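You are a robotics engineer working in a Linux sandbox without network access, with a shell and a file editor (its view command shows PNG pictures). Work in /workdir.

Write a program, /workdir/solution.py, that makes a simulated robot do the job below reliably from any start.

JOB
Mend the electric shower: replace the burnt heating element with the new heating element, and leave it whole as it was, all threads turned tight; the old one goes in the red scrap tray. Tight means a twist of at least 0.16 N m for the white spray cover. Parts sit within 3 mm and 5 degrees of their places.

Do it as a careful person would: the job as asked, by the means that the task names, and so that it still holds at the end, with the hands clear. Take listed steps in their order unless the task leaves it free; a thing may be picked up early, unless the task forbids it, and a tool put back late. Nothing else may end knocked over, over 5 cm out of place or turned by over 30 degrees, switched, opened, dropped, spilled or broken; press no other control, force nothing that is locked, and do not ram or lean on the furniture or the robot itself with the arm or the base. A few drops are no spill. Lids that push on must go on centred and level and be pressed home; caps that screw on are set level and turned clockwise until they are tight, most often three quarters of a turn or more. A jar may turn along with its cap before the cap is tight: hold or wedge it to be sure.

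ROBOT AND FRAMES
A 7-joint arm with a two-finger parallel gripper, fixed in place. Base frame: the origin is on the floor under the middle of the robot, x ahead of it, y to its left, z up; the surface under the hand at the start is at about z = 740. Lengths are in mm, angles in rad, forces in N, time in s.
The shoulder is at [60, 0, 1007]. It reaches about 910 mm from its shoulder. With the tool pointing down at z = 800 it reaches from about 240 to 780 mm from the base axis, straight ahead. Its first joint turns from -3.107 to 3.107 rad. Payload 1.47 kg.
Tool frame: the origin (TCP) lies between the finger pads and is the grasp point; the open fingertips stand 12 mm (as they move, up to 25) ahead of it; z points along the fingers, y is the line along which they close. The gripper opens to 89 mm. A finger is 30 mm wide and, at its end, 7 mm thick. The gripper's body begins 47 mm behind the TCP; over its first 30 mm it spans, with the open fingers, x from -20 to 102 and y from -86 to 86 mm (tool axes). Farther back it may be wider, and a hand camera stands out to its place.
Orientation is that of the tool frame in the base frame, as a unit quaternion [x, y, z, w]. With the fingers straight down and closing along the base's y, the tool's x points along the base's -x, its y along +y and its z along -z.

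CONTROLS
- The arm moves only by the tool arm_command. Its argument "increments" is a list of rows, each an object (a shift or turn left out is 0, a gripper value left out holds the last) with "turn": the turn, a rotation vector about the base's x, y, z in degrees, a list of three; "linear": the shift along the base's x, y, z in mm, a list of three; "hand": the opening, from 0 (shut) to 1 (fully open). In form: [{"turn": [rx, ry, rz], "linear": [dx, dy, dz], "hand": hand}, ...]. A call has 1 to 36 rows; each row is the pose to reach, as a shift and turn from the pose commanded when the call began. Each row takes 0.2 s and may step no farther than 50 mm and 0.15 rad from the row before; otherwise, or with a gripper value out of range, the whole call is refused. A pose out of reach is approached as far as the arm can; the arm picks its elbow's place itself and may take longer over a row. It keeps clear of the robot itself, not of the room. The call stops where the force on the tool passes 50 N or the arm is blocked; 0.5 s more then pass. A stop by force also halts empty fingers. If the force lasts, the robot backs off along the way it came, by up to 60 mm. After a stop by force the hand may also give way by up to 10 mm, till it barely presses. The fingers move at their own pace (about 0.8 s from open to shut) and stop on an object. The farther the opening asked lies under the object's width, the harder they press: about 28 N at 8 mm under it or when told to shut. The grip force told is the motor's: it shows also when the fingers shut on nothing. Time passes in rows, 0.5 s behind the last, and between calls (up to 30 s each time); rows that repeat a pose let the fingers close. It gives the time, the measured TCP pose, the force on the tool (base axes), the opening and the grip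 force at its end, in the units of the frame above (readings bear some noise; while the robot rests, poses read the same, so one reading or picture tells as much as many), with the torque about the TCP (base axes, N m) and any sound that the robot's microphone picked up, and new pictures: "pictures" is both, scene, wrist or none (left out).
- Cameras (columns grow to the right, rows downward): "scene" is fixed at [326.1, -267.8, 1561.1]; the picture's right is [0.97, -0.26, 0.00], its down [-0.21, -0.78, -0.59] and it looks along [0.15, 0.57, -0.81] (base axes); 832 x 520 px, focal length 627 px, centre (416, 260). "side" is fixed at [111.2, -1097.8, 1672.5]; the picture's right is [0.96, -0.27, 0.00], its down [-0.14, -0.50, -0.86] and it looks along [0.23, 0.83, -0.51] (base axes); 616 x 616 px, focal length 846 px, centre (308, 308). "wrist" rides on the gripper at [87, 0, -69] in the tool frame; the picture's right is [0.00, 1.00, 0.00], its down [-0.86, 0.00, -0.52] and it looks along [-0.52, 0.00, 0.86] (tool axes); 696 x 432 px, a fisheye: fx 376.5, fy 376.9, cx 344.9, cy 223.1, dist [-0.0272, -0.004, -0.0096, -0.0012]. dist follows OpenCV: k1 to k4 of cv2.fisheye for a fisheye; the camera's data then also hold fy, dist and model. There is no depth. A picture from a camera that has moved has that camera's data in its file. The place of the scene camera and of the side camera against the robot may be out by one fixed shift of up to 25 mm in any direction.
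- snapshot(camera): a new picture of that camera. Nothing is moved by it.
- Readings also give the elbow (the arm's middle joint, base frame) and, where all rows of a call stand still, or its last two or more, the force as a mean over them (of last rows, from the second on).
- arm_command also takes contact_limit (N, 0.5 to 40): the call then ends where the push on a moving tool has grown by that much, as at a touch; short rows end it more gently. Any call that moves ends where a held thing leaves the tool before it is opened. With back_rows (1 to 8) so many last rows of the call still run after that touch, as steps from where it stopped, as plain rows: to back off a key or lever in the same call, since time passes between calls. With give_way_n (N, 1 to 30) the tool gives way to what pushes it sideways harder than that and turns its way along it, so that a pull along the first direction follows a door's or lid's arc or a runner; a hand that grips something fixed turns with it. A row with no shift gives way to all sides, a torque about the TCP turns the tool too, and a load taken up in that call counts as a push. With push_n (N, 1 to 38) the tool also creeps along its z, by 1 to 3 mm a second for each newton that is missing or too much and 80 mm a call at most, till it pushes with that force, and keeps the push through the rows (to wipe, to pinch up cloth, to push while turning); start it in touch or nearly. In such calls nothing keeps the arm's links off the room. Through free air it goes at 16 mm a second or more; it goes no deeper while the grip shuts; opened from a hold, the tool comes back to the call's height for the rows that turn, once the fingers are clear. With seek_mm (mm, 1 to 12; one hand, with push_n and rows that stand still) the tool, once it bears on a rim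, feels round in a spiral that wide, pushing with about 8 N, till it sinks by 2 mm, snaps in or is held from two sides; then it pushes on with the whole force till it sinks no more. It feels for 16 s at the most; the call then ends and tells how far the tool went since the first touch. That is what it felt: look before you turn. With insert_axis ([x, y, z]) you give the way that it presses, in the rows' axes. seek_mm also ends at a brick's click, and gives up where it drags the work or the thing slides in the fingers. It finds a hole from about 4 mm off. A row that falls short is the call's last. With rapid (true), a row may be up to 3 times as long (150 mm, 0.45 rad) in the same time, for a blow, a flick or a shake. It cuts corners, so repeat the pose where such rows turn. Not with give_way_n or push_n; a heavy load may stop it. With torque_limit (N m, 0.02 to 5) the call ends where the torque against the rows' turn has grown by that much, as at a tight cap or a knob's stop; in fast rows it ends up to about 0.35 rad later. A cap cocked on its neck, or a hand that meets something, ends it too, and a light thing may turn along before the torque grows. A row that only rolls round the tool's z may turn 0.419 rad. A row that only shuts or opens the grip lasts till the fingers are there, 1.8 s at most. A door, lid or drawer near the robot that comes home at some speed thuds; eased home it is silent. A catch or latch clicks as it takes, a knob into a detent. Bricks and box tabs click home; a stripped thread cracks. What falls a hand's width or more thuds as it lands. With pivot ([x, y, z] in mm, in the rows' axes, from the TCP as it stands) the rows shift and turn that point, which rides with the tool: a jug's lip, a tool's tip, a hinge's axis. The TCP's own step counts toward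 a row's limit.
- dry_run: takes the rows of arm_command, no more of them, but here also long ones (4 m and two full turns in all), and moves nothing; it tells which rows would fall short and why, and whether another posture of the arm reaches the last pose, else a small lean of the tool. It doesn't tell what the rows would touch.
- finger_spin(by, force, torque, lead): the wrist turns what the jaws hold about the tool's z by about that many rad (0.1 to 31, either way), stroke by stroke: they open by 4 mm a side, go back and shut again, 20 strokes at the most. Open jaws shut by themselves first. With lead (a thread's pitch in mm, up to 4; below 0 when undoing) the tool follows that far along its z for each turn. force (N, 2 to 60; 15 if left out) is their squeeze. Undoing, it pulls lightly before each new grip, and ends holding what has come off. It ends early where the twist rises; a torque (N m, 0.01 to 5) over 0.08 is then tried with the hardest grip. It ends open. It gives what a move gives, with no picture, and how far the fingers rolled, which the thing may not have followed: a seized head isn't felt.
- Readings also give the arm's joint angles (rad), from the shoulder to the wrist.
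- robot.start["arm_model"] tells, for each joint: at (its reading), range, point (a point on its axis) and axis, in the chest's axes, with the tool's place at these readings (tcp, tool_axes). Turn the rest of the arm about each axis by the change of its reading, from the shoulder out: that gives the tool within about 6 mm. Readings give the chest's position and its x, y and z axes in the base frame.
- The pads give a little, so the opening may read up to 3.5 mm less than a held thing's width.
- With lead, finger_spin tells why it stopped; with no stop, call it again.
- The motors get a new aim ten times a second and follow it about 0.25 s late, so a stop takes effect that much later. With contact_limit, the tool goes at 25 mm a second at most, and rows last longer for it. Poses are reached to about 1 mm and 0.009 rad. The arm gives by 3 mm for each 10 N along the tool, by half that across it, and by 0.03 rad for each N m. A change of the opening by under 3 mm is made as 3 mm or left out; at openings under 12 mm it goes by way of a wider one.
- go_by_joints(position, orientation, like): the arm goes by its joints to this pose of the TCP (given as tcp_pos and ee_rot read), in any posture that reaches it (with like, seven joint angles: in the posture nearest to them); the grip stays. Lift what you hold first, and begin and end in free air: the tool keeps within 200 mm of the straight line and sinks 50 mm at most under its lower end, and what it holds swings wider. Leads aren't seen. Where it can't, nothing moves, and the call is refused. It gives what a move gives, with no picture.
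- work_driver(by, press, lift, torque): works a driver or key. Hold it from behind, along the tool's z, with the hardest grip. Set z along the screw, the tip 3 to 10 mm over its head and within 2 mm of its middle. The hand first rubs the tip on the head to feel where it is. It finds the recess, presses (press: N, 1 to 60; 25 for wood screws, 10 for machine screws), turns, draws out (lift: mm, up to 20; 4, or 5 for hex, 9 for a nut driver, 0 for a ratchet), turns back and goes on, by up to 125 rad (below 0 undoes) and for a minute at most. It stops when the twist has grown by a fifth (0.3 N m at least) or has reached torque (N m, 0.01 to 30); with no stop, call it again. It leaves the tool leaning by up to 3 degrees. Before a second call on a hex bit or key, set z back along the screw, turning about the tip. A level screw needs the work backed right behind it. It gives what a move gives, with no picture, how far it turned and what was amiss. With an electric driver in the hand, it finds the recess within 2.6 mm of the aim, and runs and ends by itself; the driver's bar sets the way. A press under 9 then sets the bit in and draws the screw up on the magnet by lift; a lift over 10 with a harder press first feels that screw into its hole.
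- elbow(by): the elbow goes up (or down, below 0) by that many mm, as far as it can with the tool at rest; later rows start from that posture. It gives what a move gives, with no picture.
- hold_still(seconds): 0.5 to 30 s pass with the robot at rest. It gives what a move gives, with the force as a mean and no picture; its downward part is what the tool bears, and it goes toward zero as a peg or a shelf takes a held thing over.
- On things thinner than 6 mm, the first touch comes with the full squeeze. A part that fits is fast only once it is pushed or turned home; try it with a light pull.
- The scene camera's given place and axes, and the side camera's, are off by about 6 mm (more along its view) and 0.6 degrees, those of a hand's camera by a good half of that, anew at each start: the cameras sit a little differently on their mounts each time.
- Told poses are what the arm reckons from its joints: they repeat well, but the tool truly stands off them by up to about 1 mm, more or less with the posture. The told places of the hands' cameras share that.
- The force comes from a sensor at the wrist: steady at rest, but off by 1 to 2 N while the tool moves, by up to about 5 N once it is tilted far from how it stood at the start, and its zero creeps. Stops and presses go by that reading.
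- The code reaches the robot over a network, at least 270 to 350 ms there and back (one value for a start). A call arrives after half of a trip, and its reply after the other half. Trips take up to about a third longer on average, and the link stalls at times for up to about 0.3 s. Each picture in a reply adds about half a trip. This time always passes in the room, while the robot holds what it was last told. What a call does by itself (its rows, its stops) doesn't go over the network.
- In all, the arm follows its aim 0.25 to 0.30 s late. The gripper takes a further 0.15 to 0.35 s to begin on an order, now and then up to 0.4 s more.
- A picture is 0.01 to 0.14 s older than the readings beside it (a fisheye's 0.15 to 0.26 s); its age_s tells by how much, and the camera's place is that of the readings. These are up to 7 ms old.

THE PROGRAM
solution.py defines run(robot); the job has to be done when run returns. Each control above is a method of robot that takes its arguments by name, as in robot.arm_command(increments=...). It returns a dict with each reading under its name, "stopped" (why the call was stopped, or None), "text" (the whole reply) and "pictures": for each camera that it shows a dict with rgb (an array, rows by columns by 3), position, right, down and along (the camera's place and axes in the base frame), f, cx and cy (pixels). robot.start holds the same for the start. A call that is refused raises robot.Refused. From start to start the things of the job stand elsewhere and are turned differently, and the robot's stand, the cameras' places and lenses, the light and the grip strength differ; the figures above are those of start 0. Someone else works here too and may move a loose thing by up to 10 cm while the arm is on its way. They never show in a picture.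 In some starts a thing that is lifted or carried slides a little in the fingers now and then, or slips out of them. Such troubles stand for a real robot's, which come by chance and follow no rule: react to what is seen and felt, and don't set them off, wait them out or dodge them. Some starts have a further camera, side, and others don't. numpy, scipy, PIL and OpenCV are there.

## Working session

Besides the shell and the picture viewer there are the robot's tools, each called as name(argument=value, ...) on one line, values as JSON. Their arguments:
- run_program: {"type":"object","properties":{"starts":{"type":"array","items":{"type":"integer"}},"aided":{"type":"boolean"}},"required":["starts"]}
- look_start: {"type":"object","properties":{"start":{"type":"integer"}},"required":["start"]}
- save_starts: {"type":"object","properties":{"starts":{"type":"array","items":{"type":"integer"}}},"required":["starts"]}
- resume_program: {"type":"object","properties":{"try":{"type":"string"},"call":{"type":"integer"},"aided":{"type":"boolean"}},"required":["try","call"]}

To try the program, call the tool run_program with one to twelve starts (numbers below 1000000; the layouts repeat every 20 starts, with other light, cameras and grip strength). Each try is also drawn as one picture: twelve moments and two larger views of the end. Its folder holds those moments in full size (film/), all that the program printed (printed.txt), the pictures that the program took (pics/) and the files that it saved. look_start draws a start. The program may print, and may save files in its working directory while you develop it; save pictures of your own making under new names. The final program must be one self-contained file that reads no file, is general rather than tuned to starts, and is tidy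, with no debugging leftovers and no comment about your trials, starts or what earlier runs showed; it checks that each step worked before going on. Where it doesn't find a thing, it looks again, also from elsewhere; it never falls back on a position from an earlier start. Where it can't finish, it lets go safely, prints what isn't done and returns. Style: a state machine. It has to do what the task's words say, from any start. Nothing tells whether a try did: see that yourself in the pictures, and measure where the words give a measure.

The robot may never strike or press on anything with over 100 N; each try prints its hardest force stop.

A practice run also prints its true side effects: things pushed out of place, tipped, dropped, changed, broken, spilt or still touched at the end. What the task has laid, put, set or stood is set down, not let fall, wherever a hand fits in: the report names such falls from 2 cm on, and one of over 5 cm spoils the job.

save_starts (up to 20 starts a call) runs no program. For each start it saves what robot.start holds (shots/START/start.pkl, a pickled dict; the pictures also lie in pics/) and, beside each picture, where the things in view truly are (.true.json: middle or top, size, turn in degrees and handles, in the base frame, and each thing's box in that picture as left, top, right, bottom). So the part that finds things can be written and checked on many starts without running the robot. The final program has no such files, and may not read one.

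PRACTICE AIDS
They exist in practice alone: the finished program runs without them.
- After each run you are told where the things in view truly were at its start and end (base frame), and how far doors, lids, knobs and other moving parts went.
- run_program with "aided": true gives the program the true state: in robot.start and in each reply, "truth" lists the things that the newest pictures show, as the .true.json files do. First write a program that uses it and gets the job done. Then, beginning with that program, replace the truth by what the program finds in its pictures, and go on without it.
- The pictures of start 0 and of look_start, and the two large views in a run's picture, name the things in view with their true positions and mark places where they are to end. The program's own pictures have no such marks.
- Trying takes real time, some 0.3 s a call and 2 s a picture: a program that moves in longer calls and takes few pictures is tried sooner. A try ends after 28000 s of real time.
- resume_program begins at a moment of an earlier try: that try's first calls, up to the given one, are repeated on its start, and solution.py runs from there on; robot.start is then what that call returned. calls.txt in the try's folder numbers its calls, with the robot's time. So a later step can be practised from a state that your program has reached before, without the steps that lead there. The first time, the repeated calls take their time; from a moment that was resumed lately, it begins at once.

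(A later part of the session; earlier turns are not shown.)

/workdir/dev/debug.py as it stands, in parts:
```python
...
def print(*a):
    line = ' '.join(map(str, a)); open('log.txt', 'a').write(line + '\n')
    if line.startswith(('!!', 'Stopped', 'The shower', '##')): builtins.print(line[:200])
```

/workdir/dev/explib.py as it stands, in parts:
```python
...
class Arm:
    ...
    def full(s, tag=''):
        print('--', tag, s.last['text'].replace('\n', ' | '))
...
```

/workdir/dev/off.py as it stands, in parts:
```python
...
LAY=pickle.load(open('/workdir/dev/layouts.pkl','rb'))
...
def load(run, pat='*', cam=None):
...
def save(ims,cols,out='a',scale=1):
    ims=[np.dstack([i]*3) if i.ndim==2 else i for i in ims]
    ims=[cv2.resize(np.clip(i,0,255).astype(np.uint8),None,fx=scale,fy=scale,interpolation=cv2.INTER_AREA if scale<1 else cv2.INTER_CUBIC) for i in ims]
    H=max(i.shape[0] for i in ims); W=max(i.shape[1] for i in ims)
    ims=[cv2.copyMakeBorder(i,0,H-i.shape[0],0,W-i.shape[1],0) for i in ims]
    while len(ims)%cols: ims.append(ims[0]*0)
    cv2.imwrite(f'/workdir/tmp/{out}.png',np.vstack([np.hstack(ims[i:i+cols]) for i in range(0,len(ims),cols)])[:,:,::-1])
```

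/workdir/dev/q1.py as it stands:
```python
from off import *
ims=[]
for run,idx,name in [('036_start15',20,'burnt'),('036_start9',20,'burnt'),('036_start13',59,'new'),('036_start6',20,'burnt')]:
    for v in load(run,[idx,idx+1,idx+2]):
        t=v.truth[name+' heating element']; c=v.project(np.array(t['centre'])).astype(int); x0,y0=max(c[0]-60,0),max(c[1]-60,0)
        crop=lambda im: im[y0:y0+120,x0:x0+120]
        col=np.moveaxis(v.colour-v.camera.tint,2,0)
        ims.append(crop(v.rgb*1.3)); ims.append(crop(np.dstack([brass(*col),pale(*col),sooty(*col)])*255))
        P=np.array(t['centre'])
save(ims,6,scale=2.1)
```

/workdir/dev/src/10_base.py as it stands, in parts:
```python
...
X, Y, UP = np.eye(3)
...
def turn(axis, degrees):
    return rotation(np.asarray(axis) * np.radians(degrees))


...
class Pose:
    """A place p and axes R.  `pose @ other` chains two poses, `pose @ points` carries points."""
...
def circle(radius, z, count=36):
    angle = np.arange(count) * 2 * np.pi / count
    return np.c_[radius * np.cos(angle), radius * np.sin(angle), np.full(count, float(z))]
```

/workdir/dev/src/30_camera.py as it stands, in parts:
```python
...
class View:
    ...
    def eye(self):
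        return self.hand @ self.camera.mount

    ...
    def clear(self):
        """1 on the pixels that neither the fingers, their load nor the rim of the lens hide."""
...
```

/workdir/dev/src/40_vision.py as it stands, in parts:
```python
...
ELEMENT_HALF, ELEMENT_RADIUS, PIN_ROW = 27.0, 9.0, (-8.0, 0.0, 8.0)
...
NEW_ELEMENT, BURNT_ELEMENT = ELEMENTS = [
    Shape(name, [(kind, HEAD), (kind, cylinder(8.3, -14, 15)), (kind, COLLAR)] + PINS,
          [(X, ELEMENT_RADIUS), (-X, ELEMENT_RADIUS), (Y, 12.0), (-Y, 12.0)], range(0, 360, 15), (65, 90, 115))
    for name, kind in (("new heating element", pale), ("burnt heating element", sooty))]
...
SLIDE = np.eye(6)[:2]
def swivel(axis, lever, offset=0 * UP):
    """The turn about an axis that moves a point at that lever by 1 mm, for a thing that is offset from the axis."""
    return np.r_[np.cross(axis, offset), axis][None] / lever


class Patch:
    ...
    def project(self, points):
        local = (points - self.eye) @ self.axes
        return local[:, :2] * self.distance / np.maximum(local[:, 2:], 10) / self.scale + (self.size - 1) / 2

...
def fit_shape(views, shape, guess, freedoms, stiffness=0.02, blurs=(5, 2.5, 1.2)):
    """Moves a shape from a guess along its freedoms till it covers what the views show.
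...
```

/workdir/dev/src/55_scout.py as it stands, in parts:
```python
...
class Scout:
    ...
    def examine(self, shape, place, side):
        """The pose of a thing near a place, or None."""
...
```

```bash
cd /workdir/dev; python3 q1.py; cat /workdir/runs/036_start6/log.txt | cut -c1-200 | head -150
```

```text
== survey spray t=0 call 0
   measure 3 spray cover at [567.1 247.6 852.1] tilt 0.0 err [-2.9 -2.4  2.1] (yaw -90.0 tilt 0) 
   measure 6 scrap tray at [524.2  56.  756.6] tilt 0.0 agree 0.94
   measure 6 element board at [507.9 437.1 751.6] tilt 0.0 err [-2.1 -2.9  2.6] (yaw -90.0 tilt 0) agree 0.94
   measure 6 new heating element at [431.3 397.1 751.6] tilt 90.0 err [-2.7 -2.9  2.6] (yaw -102.0 tilt 90) agree 0.75
   shower [567.09 247.58 742.6 ] 0.16
== gauge spray t=24 call 14
   touch -2.5 [566.5 247.8 919.1] F [-0.6 -0.1  0.7]
   calibrated [569.02 249.42 879.1 ] [ 85.83  -2.14 -65.43]
   measure 11 scrap tray at [526.   56.5 754.1] tilt 0.0 err [-1.  -2.5  0.1] (yaw -125.0 tilt 0) agree 0.94
   measure 11 element board at [509.8 438.5 749.1] tilt 0.0 err [-0.2 -1.5  0.1] (yaw -90.0 tilt 0) agree 0.95
   measure 11 new heating element at [433.2 398.9 749.1] tilt 90.0 err [-0.8 -1.1  0.1] (yaw -102.0 tilt 90) agree 0.75
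   shower [569.02 249.42 740.1 ] -0.09
== unscrew spray t=78 call 35
   measure 15 spray cover at [569.5 249.4 849.4] tilt 0.0 err [-0.5 -0.6 -0.6] (yaw -90.0 tilt 0) 
== park spray t=226 call 91
   parking [ 420.  -110.   740.1] heading -0 pitch 0
   in hand True 16 [-0.15 -0.03 25.38] pitch -0.0 at [ 420.3 -111.3  822. ] tilt 0.5 err [-0.7 -0.3  1. ] (yaw 151.0 tilt 1) 0.75
   touch 1.3 [ 420.9 -110.1  844.1] F [-0.4  0.  -0.2]
   release spray cover [ 420.9 -110.1  844.1] T 0.01
== pull blue t=240 call 98
   touch 0.1 [569.7 249.2 894.2] F [-0.1 -0.3  0. ]
   shut 49.7 gf 28.0 p [569.2 249.4 863.4]
   HEARD  pop t 261.0 call 107 [568.5 249.6 893.7]
== park blue t=261 call 107
   parking [720.   30.  740.1] heading -0 pitch -0
   in hand True 17 [ 0.28  0.07 23.9 ] pitch -0.0 at [720.   29.8 804.3] tilt 0.2 err [-1.  -0.2 -2.7] (yaw -90.0 tilt 0) 0.98
   touch -2.4 [720.2  29.8 792.7] F [-0.3 -0.4  0.3]
   release blue cup [720.2  29.8 792.7] T 0.02
== pull burnt t=275 call 114
   touch -0.1 [569.1 249.2 887. ] F [-0.5 -0.2  0.2]
   shut 19.7 gf 27.7 p [569.1 249.5 857.7]
   HEARD  pop t 294.6 call 123 [569.  249.7 888.3]
== scrap burnt t=295 call 123
   measure 18 scrap tray at [527.1  58.2 754.1] tilt 0.0 err [ 0.1 -0.8  0.1] (yaw -125.0 tilt 0) agree 0.96
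   grasp [539.38  49.5  775.28] pitch 50 heading 145 40 0.0 cost 1.0  
   touch -0.8 [539.5  49.6 774.5] F [-1.5 -1.  -0.5]
   release burnt heating element [539.5  49.6 774.5] T -0.15
   measure 19 scrap tray at [525.4  59.1 754.1] tilt 0.0 err [-1.6  0.1  0.1] (yaw -125.0 tilt 0) agree 0.89
== locate burnt t=325 call 134
   recognise 20 burnt heating element None truth ([533.0, 58.0, 753.0], 56.0, 90) agree 0.89
   measure 26 burnt heating element at [590.6 172.7 749.1] tilt 90.0 err [ 57.6 114.7  -3.9] (yaw 56.0 tilt 90) agree 0.54
   recognise 26 burnt heating element at [590.6 172.7 749.1] tilt 90.0 err [ 57.6 114.7  -3.9] (yaw 56.0 tilt 90) agree 0.54
   recognise 29 burnt heating element at [532.8  58.5 756.2] tilt 72.2 err [-0.2  0.5  3.2] (yaw 56.0 tilt 90) agree 0.51
== locate new t=378 call 158
   UNWIND [611.4 143.9 946.8] [ 1.16  0.69 -1.21  1.61  0.66  1.31  0.74]
   unwound [ 0.37  0.05 -0.12  1.57  0.01  1.52 -0.01]
   recognise 32 new heating element at [534.1 279.1 793. ] tilt 82.1 err [ 100.1 -120.9   44. ] (yaw -102.0 tilt 90) agree 0.43
   measure 35 new heating element at [431.9 399.4 749.1] tilt 90.0 err [-2.1 -0.6  0.1] (yaw -102.0 tilt 90) agree 0.70
   recognise 35 new heating element at [431.9 399.4 749.1] tilt 90.0 err [-2.1 -0.6  0.1] (yaw -102.0 tilt 90) agree 0.70
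== pick new t=413 call 173
   grasp [403.91 405.2  767.27] pitch 55 heading -12 38 20 cost -2.0 feel ready
   measure 38 new heating element at [432.7 398.5 749.1] tilt 90.0 err [-1.3 -1.5  0.1] (yaw -102.0 tilt 90) agree 0.84
   grasp [404.63 403.96 767.27] pitch 55 heading -11 38 20 cost -2.0 feel ready
   touch -0.1 [404.6 404.  764.8] F [-0.3  0.4  1.1]
   shut 20.0 gf 27.5 p [404.8 403.9 767.1]
== plug new t=433 call 182
   tap True [551.  285.2 864.8] aimed [550.9  285.45 857.68] F [-0.6  0.2  0.8] 
   touch -0.9 [551.  285.2 864.8] F [-0.6  0.2  0.8]
   pins 39 (array([ 0.2 , -0.63,  0.  ]), array([16.33, -0.63, 55.34])) 0.56 ([571.0, 250.0, 855.0], 0)
   holes [-1.7  -0.27  0.  ]
   tap False [549.8 249.2 869.5] aimed [549.95 249.81 869.3 ] F [-0.1  0.4 -0.2] [ 0.77 -0.46 -4.33]
   tap True [550.1 249.8 867.1] aimed [549.95 249.81 862.3 ] F [-0.5  0.2  1.2] 
   release new heating element [550.1 249.8 867.1] T -0.02
== press new t=474 call 201
   touch 1.4 [569.5 249.2 888.4] F [-0.4 -0.4  0.7]
   HEARD  snap t 489.8 call 207 [569.4 249.2 886.8]
   bear 18 [569.4 249.2 886.8] F [-3.45 -1.47 14.37] 
   bear 37 [569.2 249.1 886.7] F [-3.56 -1.56 32.67] 
   OFF [ -7.   -2.7 -24.2] [1.28 0.05 2.98]
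   touch 0.2 [568.9 249.1 887.2] F [-0.5 -0.3  0. ]
== pick blue t=502 call 214
   grasp [720.44  29.83 791.03] pitch -0 heading -0 74 50 cost 0.0  ready
   measure 40 blue cup at [719.9  29.9 768.8] tilt 0.1 err [-1.1 -0.1 -2.2] (yaw -90.0 tilt 0) agree 0.95
   grasp [719.95  29.87 791.03] pitch -0 heading -0 74 50 cost 0.0  ready
   shut 49.7 gf 27.9 p [719.9  29.8 791. ]
== set_on blue t=516 call 221
   HEARD  thud t 518.9 call 222 [641.6 144.3 951.2]
!! 4 set_on: the part has slipped from the fingers | p [642. 144. 951.] op 0 call 222
   q [ 0.76  0.56 -0.7   1.46  0.37  1.26  0.02] ['set_on', 'travel', 'trace', 'check_hold']
    : [220.0, 106.0, 1234.9] | joints allow a turn about the tool's z of: [3.316, -3.316] | 
== recover blue t=519 call 222
   release blue cup [641.6 144.3 951.2] T 0.01
== locate blue t=525 call 225
   UNWIND [565.9 124.4 888.5] [ 0.86  0.17 -0.7   2.62 -0.3  -0.46  0.3 ]
   unwound [ 0.17  0.05  0.07  1.57 -0.01  1.52  0.  ]
   measure 41 blue cup at [681.7  88.4 771.1] tilt 0.0 err [-1.3 -1.6  0.1] (yaw -62.0 tilt 0) agree 0.92
   recognise 41 blue cup at [681.7  88.4 771.1] tilt 0.0 err [-1.3 -1.6  0.1] (yaw -62.0 tilt 0) agree 0.92
   uneven 0.060 44 face tilt 0
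   measure 45 blue cup at [682.1  89.  771.1] tilt 0.0 err [-0.9 -1.   0.1] (yaw -62.0 tilt 0) agree 0.92
   recognise 45 blue cup at [682.1  89.  771.1] tilt 0.0 err [-0.9 -1.   0.1] (yaw -62.0 tilt 0) agree 0.92
   uneven 0.056 48 face tilt 0
== pick blue t=571 call 246
   grasp [682.05  88.98 793.3 ] pitch 0 heading -0 74 50 cost 0.0  ready
   measure 49 blue cup at [682.9  89.5 771.1] tilt 0.0 err [-0.1 -0.5  0.1] (yaw -62.0 tilt 0) agree 0.97
   grasp [682.89  89.48 793.3 ] pitch 0 heading -0 74 50 cost 0.0  ready
   shut 49.1 gf 27.8 p [682.5  90.1 792.8]
== set_on blue t=585 call 253
   in hand True 50 [-0.78 -0.   25.83] pitch 0.0 at [568.1 249.7 917.9] tilt 0.1 err [-0.9 -0.3 -1.1] (yaw -60.0 tilt 0) 0.98
   touch -0.7 [569.6 250.1 867.2] F [-0.1 -0.3 -0.1]
   release blue cup [569.6 250.1 867.2] T 0.0
== press blue t=607 call 265
   touch 1.1 [570.2 249.9 895.3] F [-0.7 -0.8  0.3]
   bear 18 [570.6 250.2 895. ] F [-3.03 -1.7  14.1 ] 
   HEARD  snap t 617.9 call 271 [570.3 249.6 893.9]
   bear 37 [570.3 249.6 893.9] F [-3.74 -2.69 32.17] 
   OFF [ -6.4  -3.1 -24.8] [2.66 0.48 4.61]
   touch -0.2 [569.9 250.  894. ] F [-0.5 -0.6  0.2]
== pick spray t=628 call 277
   grasp [ 420.75 -109.96  844.22] pitch 0 heading -0 58 40.0 cost 0.0  ready
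   measure 51 spray cover at [ 421.5 -109.7  788.6] tilt 0.4 err [-0.5  0.3  1.6] (yaw 151.0 tilt 0) 
   grasp [ 421.2  -109.7   843.56] pitch 0 heading -0 58 40.0 cost 0.0  ready
   shut 39.7 gf 28.0 p [ 421.  -110.2  843.5]
== set_on spray t=642 call 284
   in hand True 52 [-0.1  -0.07 25.83] pitch 0.3 at [568.6 248.8 935. ] tilt 0.6 err [-1.4 -0.2 -0. ] (yaw 151.0 tilt 1) 0.98
   touch 0.3 [568.6 250.1 911.2] F [-1.  -0.4  0. ]
   release spray cover [568.6 250.1 911.2] T 0.01
== tighten spray t=665 call 296
   measure 53 spray cover at [569.2 249.7 855.5] tilt 0.3 err [-0.8 -0.3 -0.5] (yaw 151.0 tilt 0) 
   tight at (1.539584413525199, -1) -0.23
   release spray cover [568.9 250.  905.4] T 0.28
== inspect spray t=782 call 343
   inspect (array([-0.16,  0.17, -0.08]), 0.1631242933920823)
The shower is mended.
```

View /workdir/tmp/a.png

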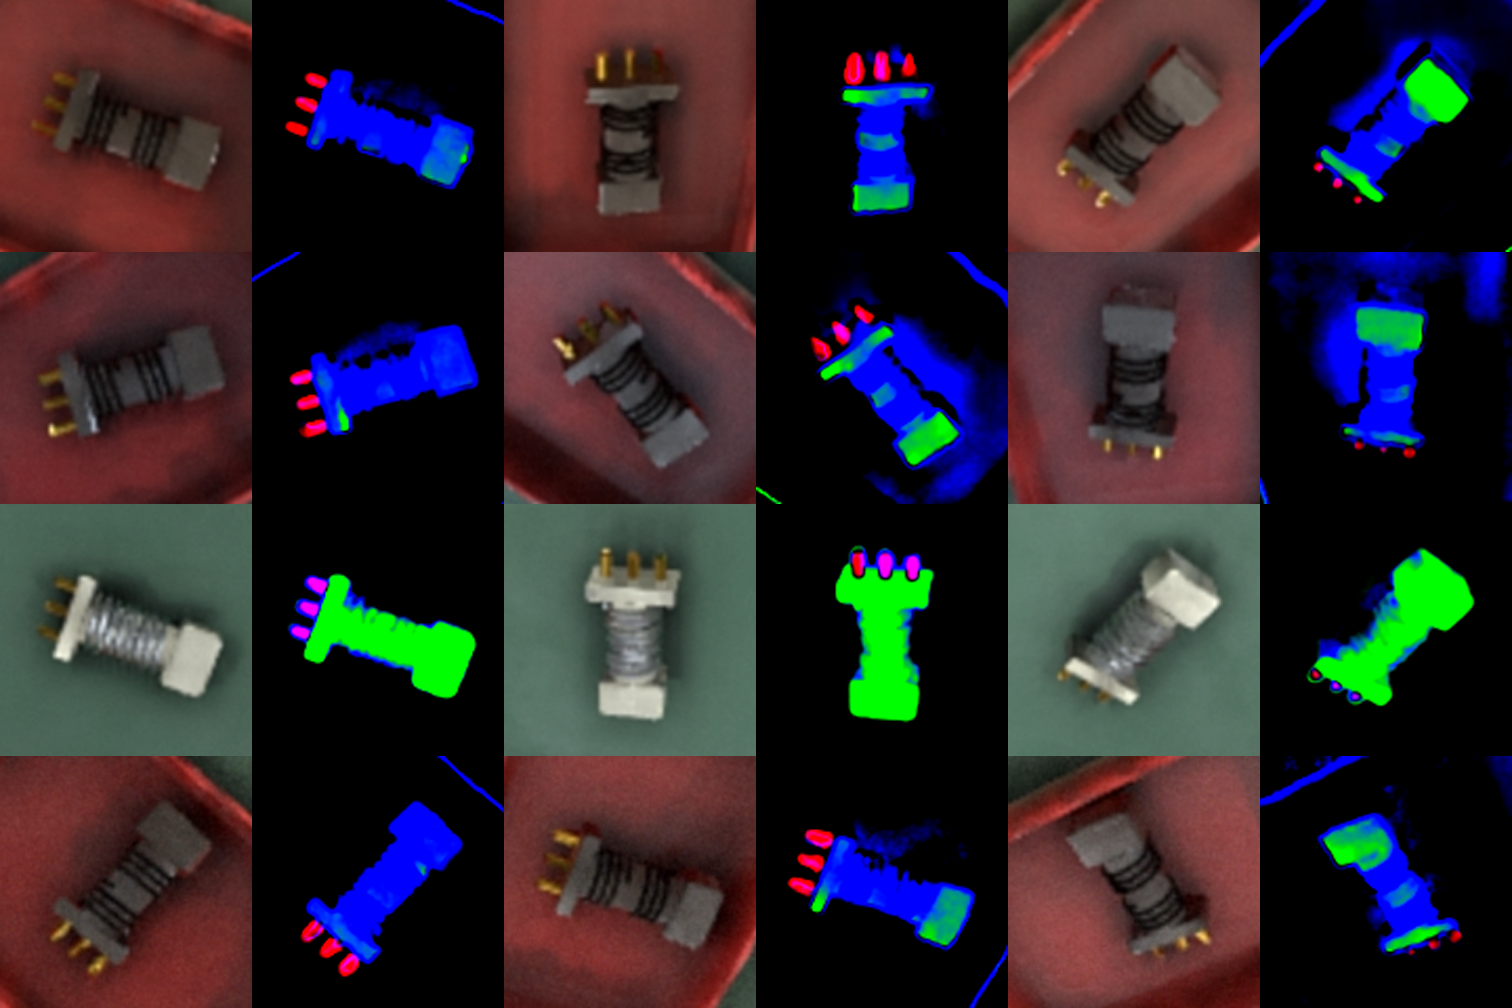

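```bash
cd /workdir/runs; ls -d * | wc -l; ls 036_start6 | head -80 | tr '\n' ' '; echo; grep -l -E "slipped|left the tool" */log.txt */printed.txt 2>/dev/null | wc -l; grep -H -E "slipped" */log.txt */printed.txt 2>/dev/null | cut -c1-150 | sort -u | awk -F: '{k=$1; sub(/\/.*/,"",k); $1=""; print k, $0}' | sort -u
```

```text
99
000_survey-sweep.pkl 001_survey-sweep.pkl 002_survey-sweep.pkl 003_survey-survey.pkl 004_survey-survey.pkl 005_survey-survey.pkl 006_survey-survey.pkl 007_gauge-calibrate.pkl 008_gauge-calibrate.pkl 009_gauge-calibrate.pkl 010_gauge-calibrate.pkl 011_gauge-calibrate.pkl 012_gauge-calibrate.pkl 013_gauge-calibrate.pkl 014_gauge-calibrate.pkl 015_unscrew-approach.pkl 016_park-look_in_hand.pkl 017_park-look_in_hand.pkl 018_scrap-examine.pkl 019_scrap-examine.pkl 020_locate-examine.pkl 021_locate-examine.pkl 022_locate-examine.pkl 023_locate-sweep.pkl 024_locate-sweep.pkl 025_locate-sweep.pkl 026_locate-examine.pkl 027_locate-examine.pkl 028_locate-examine.pkl 029_locate-examine.pkl 030_locate-examine.pkl 031_locate-examine.pkl 032_locate-examine.pkl 033_locate-examine.pkl 034_locate-examine.pkl 035_locate-examine.pkl 036_locate-examine.pkl 037_locate-examine.pkl 038_pick-approach.pkl 039_plug-find_holes.pkl 040_pick-approach.pkl 041_locate-examine.pkl 042_locate-examine.pkl 043_locate-examine.pkl 044_locate-tell_ends.pkl 045_locate-examine.pkl 046_locate-examine.pkl 047_locate-examine.pkl 048_locate-tell_ends.pkl 049_pick-approach.pkl 050_set_on-look_in_hand.pkl 051_pick-approach.pkl 052_set_on-look_in_hand.pkl 053_tighten-approach.pkl 054_inspect-inspect.pkl calls.txt film film.png log.txt pics printed.txt solution.py 
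4
036_start6  !! 4 set_on  the part has slipped from the fingers | p [642. 144. 951.] op 0 call 222
```

```bash
cd /workdir/dev; python3 - <<'E'
from off import *
print(type(LAY)); 
for k in range(20):
    L=LAY[k]
    print(k, {n.split()[0]+n.split()[-1][:3]:(tuple(int(x) for x in t['centre'][:3]), t['yaw'], t['tilt']) for n,t in L.items() if any(s in n for s in ('new','tray','cover'))} if isinstance(L,dict) else L)
E
```

```text
<class 'dict'>Traceback (most recent call last):
  File "<stdin>", line 5, in <module>
KeyError: 'centre'
```

```bash
cd /workdir/runs; grep -H -i -E "slip|left the tool|lost|thud" */log.txt */printed.txt */calls.txt 2>/dev/null | cut -c1-190 | grep -v "^03[12]" | sort -u | head -60; cd ../dev; python3 - <<'E'
from off import *
for k in range(20):
    L=LAY[k]
    print(k, {n.split()[0]+n.split()[-1][:3]:(tuple(int(x) for x in t['centre'][:3]), t['yaw'], t['tilt']) for n,t in L.items() if 'centre' in t and any(s in n for s in ('new','tray','cover'))})
E
```

```text
025_start6/printed.txt:    ue: [0.04, -0.01, 0.0] | opening: 28.9 | grasp_force: 1.2 | joint angles: [-0.531, 1.133, 1.614, 1.609, -1.133, 1.595, -0.997] | elbow: [315.2, -89.0, 1132.9] | jo
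025_start6/printed.txt:!! TROUBLE unscrew_cover Trouble a move fell short: stopped in row 4: the held thing left the tool; the commanded pose is now the measured one | p [569.2 249.8 927.2] 
025_start6/printed.txt:not done: unscrew_cover a move fell short: stopped in row 4: the held thing left the tool; the commanded pose is now the measured one
030_start1/log.txt:!! TROUBLE park_cover Slipped the fingers are empty | p [ 520.7  350.4 1009.5] op 17.1 q [ 0.61  0.36  0.06  1.45 -0.02  1.34  1.44] call 96 ['park_cover', 'park', 'travel
030_start1/printed.txt:!! TROUBLE park_cover Slipped the fingers are empty | p [ 520.7  350.4 1009.5] op 17.1 q [ 0.61  0.36  0.06  1.45 -0.02  1.34  1.44] call 96 ['park_cover', 'park', 'tr
030_start8/log.txt:!! TROUBLE fit_cover Slipped the fingers are empty | p [570.3 348.7 958.7] op 21.2 q [ 0.72  0.53 -0.17  1.35  0.09  1.27  0.55] call 244 ['fit_cover', 'set_on', 'touch_do
030_start8/printed.txt:!! TROUBLE fit_cover Slipped the fingers are empty | p [570.3 348.7 958.7] op 21.2 q [ 0.72  0.53 -0.17  1.35  0.09  1.27  0.55] call 244 ['fit_cover', 'set_on', 'touc
033_start13/log.txt:!! TROUBLE park_cover Slipped the fingers are empty | p [ 555.7  352.4 1008.8] op 0.0 q [ 0.54  0.48  0.12  1.28 -0.06  1.39  1.57] call 92 ['park_cover', 'park', 'travel
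033_start13/printed.txt:!! TROUBLE park_cover Slipped the fingers are empty | p [ 555.7  352.4 1008.8] op 0.0 q [ 0.54  0.48  0.12  1.28 -0.06  1.39  1.57] call 92 ['park_cover', 'park', 'tr
033_start15/log.txt:   HEARD  thud t 279.8 call 113 [320.1 511.  840.9]
033_start15/log.txt:!! TROUBLE park_cup Slipped the fingers are empty | p [320.1 511.  840.9] op 31.6 q [ 0.97  0.49  0.15  1.77 -0.09  0.9   1.16] call 113 ['park_cup', 'park', 'travel', 't
033_start15/printed.txt:!! TROUBLE park_cup Slipped the fingers are empty | p [320.1 511.  840.9] op 31.6 q [ 0.97  0.49  0.15  1.77 -0.09  0.9   1.16] call 113 ['park_cup', 'park', 'travel'
036_start6/log.txt:   HEARD  thud t 518.9 call 222 [641.6 144.3 951.2]
036_start6/log.txt:!! 4 set_on: the part has slipped from the fingers | p [642. 144. 951.] op 0 call 222
036_start6/printed.txt:!! 4 set_on: the part has slipped from the fingers | p [642. 144. 951.] op 0 call 222
0 {'newele': ((483, 226, 754), -98.0, 105), 'whitecov': ((570, 150, 850), -90.0, 0)}
1 {'newele': ((618, 488, 749), 41.0, 90), 'whitecov': ((570, 350, 850), -90.0, 0)}
2 {'newele': ((470, 303, 749), -178.0, 90), 'whitecov': ((570, 250, 850), -90.0, 0), 'redtra': ((484, 68, 754), -55.0, 0)}
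3 {'newele': ((578, 621, 749), 125.0, 90), 'whitecov': ((570, 400, 850), -90.0, 0)}
4 {'newele': ((449, -140, 749), 102.0, 90), 'whitecov': ((570, -350, 850), -90.0, 0)}
5 {'newele': ((432, 463, 749), 164.0, 90), 'whitecov': ((570, 250, 850), -90.0, 0)}
6 {'newele': ((434, 400, 749), -102.0, 90), 'whitecov': ((570, 250, 850), -90.0, 0), 'redtra': ((527, 59, 754), -125.0, 0)}
7 {'newele': ((618, 399, 749), 88.0, 90), 'whitecov': ((570, 300, 850), -90.0, 0), 'redtra': ((559, 86, 754), -123.0, 0)}
8 {'newele': ((472, 357, 749), 151.0, 90), 'whitecov': ((570, 350, 850), -90.0, 0)}
9 {'newele': ((541, 152, 749), 85.0, 90), 'whitecov': ((570, 50, 850), -90.0, 0)}
10 {'newele': ((525, 455, 749), -87.0, 90), 'whitecov': ((570, 350, 850), -90.0, 0), 'redtra': ((402, 239, 754), -116.0, 0)}
11 {'newele': ((444, 453, 749), 71.0, 90), 'whitecov': ((570, 300, 850), -90.0, 0)}
12 {'newele': ((599, 438, 749), -119.0, 90), 'whitecov': ((570, 250, 850), -90.0, 0), 'redtra': ((417, 95, 754), -122.0, 0)}
13 {'newele': ((604, 521, 749), -71.0, 90), 'whitecov': ((570, 350, 850), -90.0, 0)}
14 {'newele': ((594, 604, 749), -46.0, 90), 'whitecov': ((570, 400, 850), -90.0, 0), 'redtra': ((521, 170, 754), -87.0, 0)}
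15 {'newele': ((473, 317, 749), -19.0, 90), 'whitecov': ((570, 300, 850), -90.0, 0)}
16 {'newele': ((437, 349, 749), -108.0, 90), 'whitecov': ((570, 250, 850), -90.0, 0), 'redtra': ((505, 56, 754), -119.0, 0)}
17 {'newele': ((457, 364, 749), -32.0, 90), 'whitecov': ((570, 350, 850), -90.0, 0), 'redtra': ((580, 101, 754), -57.0, 0)}
18 {'newele': ((435, 387, 749), -11.0, 90), 'whitecov': ((570, 250, 850), -90.0, 0), 'redtra': ((471, 55, 754), -100.0, 0)}
19 {'newele': ((464, 341, 749), -61.0, 90), 'whitecov': ((570, 250, 850), -90.0, 0), 'redtra': ((425, 50, 754), -110.0, 0)}
```

```bash
cd /workdir/dev; R=/workdir/runs; python3 mont.py $R/036_start6/026_*.pkl $R/036_start6/032_*.pkl $R/036_start6/033_*.pkl $R/036_start15/029_*.pkl $R/036_start15/041_*.pkl $R/036_start13/041_*.pkl -c 2 -s 1.05
```

```text
(no output)
```

View /workdir/tmp/a.png

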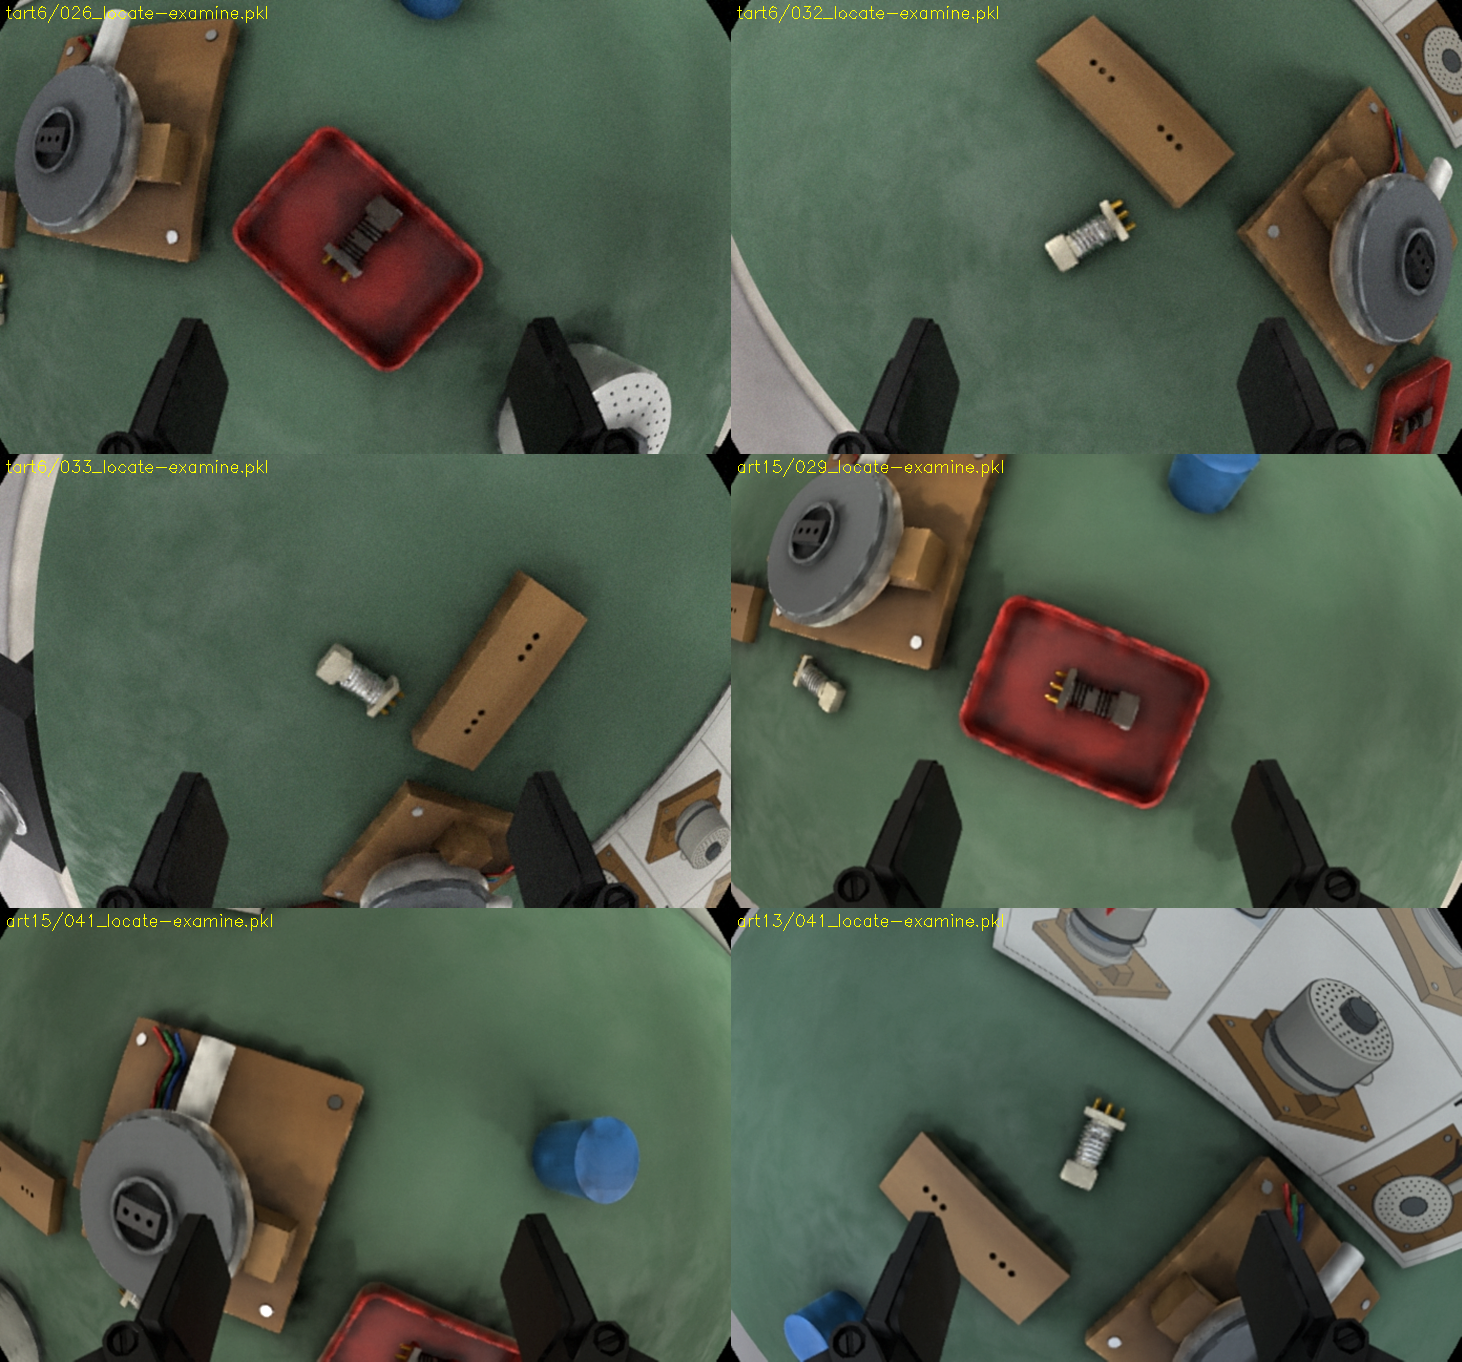

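```bash
cd /workdir/dev; cat > c7.py <<'E'
from off import *
import matplotlib; matplotlib.use('Agg'); import matplotlib.pyplot as plt
E
python3 -c "import matplotlib; print(matplotlib.__version__)"; ls /workdir/runs/033_start7 | tr '\n' ' '; python3 - <<'E'
import pickle
d=pickle.load(open('/workdir/runs/036_start6/020_locate-examine.pkl','rb'))
for t in d['truth']: print(t)
E
```

```text
000_survey-look_at.pkl 001_survey-look_at.pkl 002_survey-look_at.pkl 003_survey-look_at.pkl 004_survey-look_at.pkl 005_survey-look_at.pkl 006_survey-look_at.pkl 007_gauge-look_at.pkl 008_gauge-look_at.pkl 009_gauge-look_at.pkl 010_gauge-look_at.pkl 011_gauge-look_at.pkl 012_gauge-look_at.pkl 013_gauge-look_at.pkl 014_gauge-look_at.pkl 015_unscrew_cover-approach.pkl 016_park_cover-look_in_hand.pkl 017_park_cup-look_in_hand.pkl 018_pull_burnt-look_at.pkl 019_scrap_burnt-approach.pkl 020_check_scrap-look_at.pkl 021_fetch_new-look_at.pkl 022_fetch_new-approach.pkl 023_fetch_new-run.pkl calls.txt film film.png log.txt pics printed.txt solution.py {'name': 'new heating element', 'centre': [434.0, 400.0, 749.0], 'size': [26.0, 18.0, 54.0], 'yaw': -102.0, 'tilt': 90, 'foot_top_z': [740.0, 758.0]}
{'name': 'blue chamber cup', 'centre': [721.0, 30.0, 771.0], 'size': [50.0, 49.0, 62.0], 'yaw': -90.0, 'tilt': 0, 'foot_top_z': [740.0, 802.0]}
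{'name': 'white spray cover', 'centre': [422.0, -110.0, 787.0], 'size': [113.0, 113.0, 95.0], 'yaw': 151.0, 'tilt': 0, 'foot_top_z': [740.0, 835.0]}
{'name': 'burnt heating element', 'centre': [533.0, 58.0, 753.0], 'size': [26.0, 18.0, 54.0], 'yaw': 56.0, 'tilt': 90, 'foot_top_z': [742.0, 764.0]}
{'name': 'red scrap tray', 'top': [527.0, 59.0, 744.0], 'size': [124.0, 84.0], 'yaw': -125.0}
{'name': 'red scrap tray', 'centre': [527.0, 59.0, 754.0], 'size': [130.0, 90.0, 28.0], 'yaw': -125.0, 'tilt': 0, 'foot_top_z': [740.0, 768.0]}
{'name': 'element board', 'centre': [510.0, 440.0, 749.0], 'size': [130.0, 50.0, 18.0], 'yaw': -90.0, 'tilt': 0, 'foot_top_z': [740.0, 758.0]}Traceback (most recent call last):
  File "<string>", line 1, in <module>
    import matplotlib; print(matplotlib.__version__)
    ^^^^^^^^^^^^^^^^^
ModuleNotFoundError: No module named 'matplotlib'
```

```bash
cd /workdir/dev; ls -t *.py | head -12; tail -70 /workdir/runs/032_start25/solution.py; for r in /workdir/runs/03[12]_*; do echo "$(basename $r): $(grep '##' $r/log.txt | cut -c1-150 | tr '\n' '|')"; done
```

```text
c7.py
q1.py
off.py
debug.py
debug_v1.py
x1.py
p1.py
d0.py
d1.py
m1.py
debug2.py
e11.py
                return


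def run(robot):
    Job(robot).run()

# ======== development hooks
import pickle, sys, time
np.set_printoptions(precision=2, suppress=True, linewidth=200)
_N = [0]
TRUTH = {}
STATE = ['v']
def _look(self):
    reply = self.arm.robot.snapshot(camera="wrist")
    picture = reply["pictures"]["wrist"]
    for t in reply.get("truth") or []:
        if 'centre' in t: TRUTH[t['name']] = t
    self.truth = {t['name']: t for t in reply.get("truth") or [] if 'centre' in t}
    fr = sys._getframe(1)
    while fr.f_code.co_name == 'new' and fr.f_back: fr = fr.f_back
    tag = STATE[0] + '-' + fr.f_code.co_name
    pickle.dump(dict(pic=picture, p=self.arm.pose.p, R=self.arm.pose.R, opening=self.arm.opening, truth=reply.get('truth'), tint=self.tint,
                     mount=(self.mount.p, self.mount.R), q=self.arm.joints, t=self.arm.reply['t']), open('%03d_%s.pkl' % (_N[0], tag), 'wb'))
    view = View(picture, self.arm.pose, self.arm.opening, self); view.n = _N[0]; view.truth = self.truth
    _N[0] += 1
    return view
Camera.look = _look
import os
def run(robot):
    try: go(robot)
    except Trouble as e: print('TROUBLE', e, STEP)
STEP=[]
def go(robot):
    j = Job(robot); a = j.arm
    T = {t['name']: t for t in robot.start['truth'] if 'centre' in t}
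    rng = np.random.default_rng(int(abs(robot.start['pictures']['wrist']['rgb'].astype(int).sum())))
    c = np.array(T['white spray cover']['centre']) + [0, 0, 30.5]
    j.shower = Pose(c - COVER_SEAT * UP); j.facing = 0
    def truth(n):
        out = {}
        for cam in ('scene', 'wrist'):
            r = robot.snapshot(camera=cam); out.update({t['name']: t for t in r.get('truth') or [] if 'centre' in t})
        t = out.get(n)
        return t and ((np.array(t['centre']) - j.shower.p * [1, 1, 0]).tolist(), t['yaw'], t['tilt'], t['size'])
    def drop(name, lift):
        h = rng.uniform(140, 220); d = rng.uniform(5, 110); inbound = rng.random() < .5
        a.shift(lift * UP); p0 = a.aim; u = direction(h)
        v = -1 if inbound else 1
        s = d - v * 130
        a.move(p0.shifted(s * u), rest=1)
        poses = [p0.shifted((s + v * 30 * i) * u) for i in range(1, 8)]
        rows = [{"linear": a.aim.step_to(q)[:3].tolist()} for q in poses]
        rows[2]['hand'] = (a.opening + 12) / 89; rows = rows[:6]
        a.holding = False; a.read(robot.arm_command(increments=rows)); a.aim = a.pose
        a.shift(60 * UP, opening=89, rest=12)
        print('DROP', name, 'd %.0f' % d, 'in' if inbound else 'out', truth(name))
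    j.bench.gap_to_unknown += 500; j.pilot.travel(j.at_knob(100, 0)); a.move(j.at_knob(30, 0), opening=58, rest=2); a.move(j.at_knob(0, 0))
    for i in range(5):
        a.move(j.at_knob(1.25 * i, -90)); a.grip(0); j.turn_knob(1.25 * i, 1, 7.5); a.grip(58); a.move(j.at_knob(1.25 * i + 1, 0))
    a.move(j.at_knob(6, 0), rest=1); a.grip(0)
    STEP.append('cover')
    if MODE == 0: return drop('white spray cover', 80)
    a.shift(90 * UP); a.shift([-200, 260, 0]); a.shift(-(90 + 66) * UP, rest=2); a.grip(70); a.shift(160 * UP)
    g = top_grasp(CUP, j.seat(CUP_SEAT), 0); a.move(g.pose.shifted(150 * UP), opening=74); a.move(g.pose, rest=1); a.grip(0); a.shift(30 * UP, pace=3)
    STEP.append('cup'); drop('blue chamber cup', 40); t = truth('blue chamber cup')
    if t and t[0][2] > 810: return
    STEP.append('burnt')
    g = top_grasp(BURNT_ELEMENT, j.seat(ELEMENT_SEAT), 0); a.move(g.pose.shifted(150 * UP), opening=44); a.move(g.pose, rest=1); a.grip(0); a.shift(30 * UP, pace=3)
    return drop('burnt heating element', 1)
MODE=1
031_start102: 
031_start122: 
031_start142: 
031_start162: 
031_start182: 
031_start202: 
031_start22: 
031_start222: 
031_start242: 
031_start42: 
031_start62: 
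031_start82: 
032_start105: 
032_start125: 
032_start145: 
032_start165: 
032_start185: 
032_start205: 
032_start225: 
032_start245: 
032_start25: 
032_start45: 
032_start65: 
032_start85: grep: /workdir/runs/031_start102/log.txt: No such file or directory
grep: /workdir/runs/031_start122/log.txt: No such file or directory
grep: /workdir/runs/031_start142/log.txt: No such file or directory
grep: /workdir/runs/031_start162/log.txt: No such file or directory
grep: /workdir/runs/031_start182/log.txt: No such file or directory
grep: /workdir/runs/031_start202/log.txt: No such file or directory
grep: /workdir/runs/031_start22/log.txt: No such file or directory
grep: /workdir/runs/031_start222/log.txt: No such file or directory
grep: /workdir/runs/031_start242/log.txt: No such file or directory
grep: /workdir/runs/031_start42/log.txt: No such file or directory
grep: /workdir/runs/031_start62/log.txt: No such file or directory
grep: /workdir/runs/031_start82/log.txt: No such file or directory
grep: /workdir/runs/032_start105/log.txt: No such file or directory
grep: /workdir/runs/032_start125/log.txt: No such file or directory
grep: /workdir/runs/032_start145/log.txt: No such file or directory
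grep: /workdir/runs/032_start165/log.txt: No such file or directory
grep: /workdir/runs/032_start185/log.txt: No such file or directory
grep: /workdir/runs/032_start205/log.txt: No such file or directory
grep: /workdir/runs/032_start225/log.txt: No such file or directory
grep: /workdir/runs/032_start245/log.txt: No such file or directory
grep: /workdir/runs/032_start25/log.txt: No such file or directory
grep: /workdir/runs/032_start45/log.txt: No such file or directory
grep: /workdir/runs/032_start65/log.txt: No such file or directory
grep: /workdir/runs/032_start85/log.txt: No such file or directory
```

```bash
cd /workdir/runs; for r in 03[12]_*; do echo "$(basename $r): $(grep 'DROP' $r/printed.txt | cut -c1-130 | sed 's/DROP //; s/heating element//; s/chamber //' | tr '\n' '|')"; done; cd ../dev; python3 - <<'E'
import sys; sys.path.insert(0,'.')
import mont, glob
fs=[sorted(glob.glob(r+'/film/*.png'))[-1] for r in sorted(glob.glob('/workdir/runs/032_*'))]
print(fs[:2]); 
import cv2; print(cv2.imread(fs[0]).shape)
E
```

```text
031_start102: white spray cover d 47 out ([-20.0, -13.0, 849.0], 66.0, 18, [113.0, 113.0, 95.0])|
031_start122: white spray cover d 56 in ([221.0, -583.0, 797.0], 150.0, 90, [113.0, 113.0, 95.0])|
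031_start142: 
031_start162: white spray cover d 119 in ([-175.0, -58.0, 787.0], 92.0, 0, [113.0, 113.0, 95.0])|
031_start182: white spray cover d 24 out ([14.0, -18.0, 849.0], 108.0, 16, [113.0, 113.0, 95.0])|
031_start202: white spray cover d 92 out ([-1105.0, 29.0, 47.0], 96.0, 0, [113.0, 113.0, 95.0])|
031_start22: white spray cover d 111 out ([-347.0, 205.0, 797.0], 47.0, 90, [113.0, 113.0, 95.0])|
031_start222: 
031_start242: 
031_start42: white spray cover d 121 out ([342.0, -503.0, 50.0], 107.0, 152, [113.0, 113.0, 95.0])|
031_start62: 
031_start82: 
032_start105: blue cup d 32 in ([-84.0, -158.0, 765.0], -24.0, 90, [50.0, 49.0, 62.0])|burnt  d 100 in ([-119.0, -75.0, 749.0], 4.0, 90, [26.0, 18.0, 54.0])|
032_start125: blue cup d 81 in ([-98.0, 21.0, 771.0], -90.0, 0, [50.0, 49.0, 62.0])|burnt  d 108 out ([-156.0, 56.0, 749.0], 114.0, 90, [26.0, 18.0, 54.0])|
032_start145: blue cup d 107 in None|burnt  d 11 out None|
032_start165: blue cup d 52 out ([-372.0, 124.0, 765.0], 107.0, 89, [50.0, 49.0, 62.0])|burnt  d 24 in ([-88.0, 19.0, 752.0], -75.0, 94, [26.0, 18.0, 54.0])|
032_start185: blue cup d 60 in ([-159.0, -30.0, 771.0], -90.0, 180, [50.0, 49.0, 62.0])|burnt  d 8 in ([-2.0, 106.0, 749.0], 67.0, 90, [26.0, 18.0, 54.0])|
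032_start205: blue cup d 91 out ([-270.0, -16.0, 765.0], -87.0, 90, [50.0, 49.0, 62.0])|burnt  d 21 out ([38.0, -8.0, 819.0], -104.0, 90, [26.0, 18.0, 54.0])|
032_start225: blue cup d 77 out None|burnt  d 78 out None|
032_start245: blue cup d 109 in ([-118.0, -8.0, 771.0], -90.0, 0, [50.0, 49.0, 62.0])|burnt  d 9 out ([0.0, -41.0, 819.0], -125.0, 90, [26.0, 18.0, 54.0])|
032_start25: blue cup d 46 out ([-296.0, -159.0, 765.0], -54.0, 90, [50.0, 49.0, 62.0])|burnt  d 100 in ([-98.0, -71.0, 749.0], -56.0, 90, [26.0, 18.0, 54.0])|
032_start45: blue cup d 93 in ([-116.0, -55.0, 771.0], -91.0, 0, [50.0, 49.0, 62.0])|burnt  d 94 out ([-119.0, -11.0, 752.0], -23.0, 94, [26.0, 18.0, 54.0])|
032_start65: blue cup d 101 out ([-370.0, -552.0, 60.0], 135.0, 94, [50.0, 49.0, 62.0])|burnt  d 12 out ([126.0, 79.0, 763.0], -110.0, 37, [26.0, 18.0, 54.0])|
032_start85: blue cup d 36 in ([-191.0, -89.0, 771.0], -51.0, 180, [50.0, 49.0, 62.0])|burnt  d 9 in ([-15.0, -37.0, 819.0], -120.0, 90, [26.0, 18.0, 54.0])|
['/workdir/runs/032_start105/film/11_149s.png', '/workdir/runs/032_start125/film/11_150s.png']
(400, 640, 3)
```

```bash
cd /workdir/dev; cat > c7.py <<'E'
from off import *
def el_pose(t):
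    # truth yaw -> element axes (lying): z horizontal
    return None
S={k:[] for k in ('pin','wood','tray','bhead','bcoil','nhead','ncoil','plate','table')}
def samp(v,P,k,best=False):
    px=v.project(P); ok=(px[:,0]>2)&(px[:,0]<690)&(px[:,1]>2)&(px[:,1]<428); px=px[ok].round().astype(int)
    px=px[v.clear[px[:,1],px[:,0]]>0]
    S[k]+=list(v.colour[px[:,1],px[:,0]]-v.camera.tint)
rng=np.random.default_rng(0)
for r in sorted(glob.glob('/workdir/runs/03[036]_*')):
    run=os.path.basename(r)
    for f in sorted(glob.glob(r+'/[0-9]*.pkl')):
        if not any(s in f for s in ('locate','check_scrap','fetch_new')): continue
        v=load(run,[int(os.path.basename(f)[:3])])[0]
        if v.opening<80: continue
        T=v.truth
        if 'element board' in T:
            t=T['element board']; samp(v,Pose(t['centre'],turn(UP,t['yaw']))@np.c_[rng.uniform(-55,55,10),rng.choice([-15,15],10),np.full(10,9)],'wood')
        for name,sh,k in (('new heating element',NEW_ELEMENT,'n'),('burnt heating element',BURNT_ELEMENT,'b')):
            if name in T and T[name]['tilt']==90 and np.linalg.norm(v.eye.p-T[name]['centre'])<280:
                t=T[name]
                p=Pose(t['centre'],turn(UP,t['yaw']+90)@sh.lying.R)
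                fits=[fit_shape([v],sh,Pose(t['centre'],turn(UP,t['yaw']+a)@sh.lying.R),np.vstack([SLIDE,swivel(UP,30)])) for a in (90,-90)]
                p,ag=max(fits,key=lambda f:f[1])
                if ag<0.5: continue
                samp(v,p@np.array([[0,y,-24.5] for y in PIN_ROW]),'pin') if (p.R[:,2]@(v.eye.p-p.p))<20 else 0
                samp(v,p@np.array([[7,y,21] for y in (-5,0,5)]),k+'head'); samp(v,p@np.array([[8,0,z] for z in (-8,-4,0,4,8)]),k+'coil')
        if 'red scrap tray' in T:
            t=T['red scrap tray']; samp(v,Pose(t['centre'],turn(UP,t['yaw']))@np.c_[rng.uniform(-50,50,10),rng.choice([-30,30],10),np.full(10,-10)],'tray')
        if v.d.get('shower') is not None:
            sh=Pose(*v.d['shower'])
            if np.linalg.norm(v.eye.p-sh.p)<350: samp(v,sh@circle(40,70,12),'plate')
pickle.dump(S,open('/workdir/tmp/S.pkl','wb'))
col=dict(pin=(255,255,0),wood=(160,90,30),tray=(255,0,0),bhead=(130,130,255),bcoil=(0,0,255),nhead=(255,255,255),ncoil=(0,255,255),plate=(0,200,0),table=(0,90,0))
ims=[]
for a,b,ra,rb in ((0,1,(-0.3,1.5),(-1.5,0.7)),(0,2,(-0.3,1.5),(-1.7,1.5))):
    im=np.zeros((700,700,3),np.uint8)
    f=lambda c:(int((c[a]-ra[0])/(ra[1]-ra[0])*700),int(700-(c[b]-rb[0])/(rb[1]-rb[0])*700))
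    for x in np.arange(-0.2,1.5,0.2): c=np.zeros(3); c[a]=x; cv2.line(im,(f(c)[0],0),(f(c)[0],700),(40,40,40)); cv2.putText(im,'%.1f'%x,(f(c)[0],695),0,0.4,(200,200,200))
    for y in np.arange(-1.6,1.5,0.2): c=np.zeros(3); c[b]=y; cv2.line(im,(0,f(c)[1]),(700,f(c)[1]),(40,40,40)); cv2.putText(im,'%.1f'%y,(0,f(c)[1]),0,0.4,(200,200,200))
    for k in ('wood','tray','plate','bcoil','ncoil','bhead','nhead','pin'):
        for c in S[k]: cv2.circle(im,f(c),1,col[k],-1)
    ims.append(im)
save(ims,2); print({k:len(v) for k,v in S.items()})
E
time python3 c7.py
```

```text
Traceback (most recent call last):
  File "/workdir/dev/c7.py", line 16, in <module>
    if v.opening<80: continue
       ^^^^^^^^^
AttributeError: 'View' object has no attribute 'opening'

real	0m0.936s
user	0m0.858s
sys	0m0.127s
```

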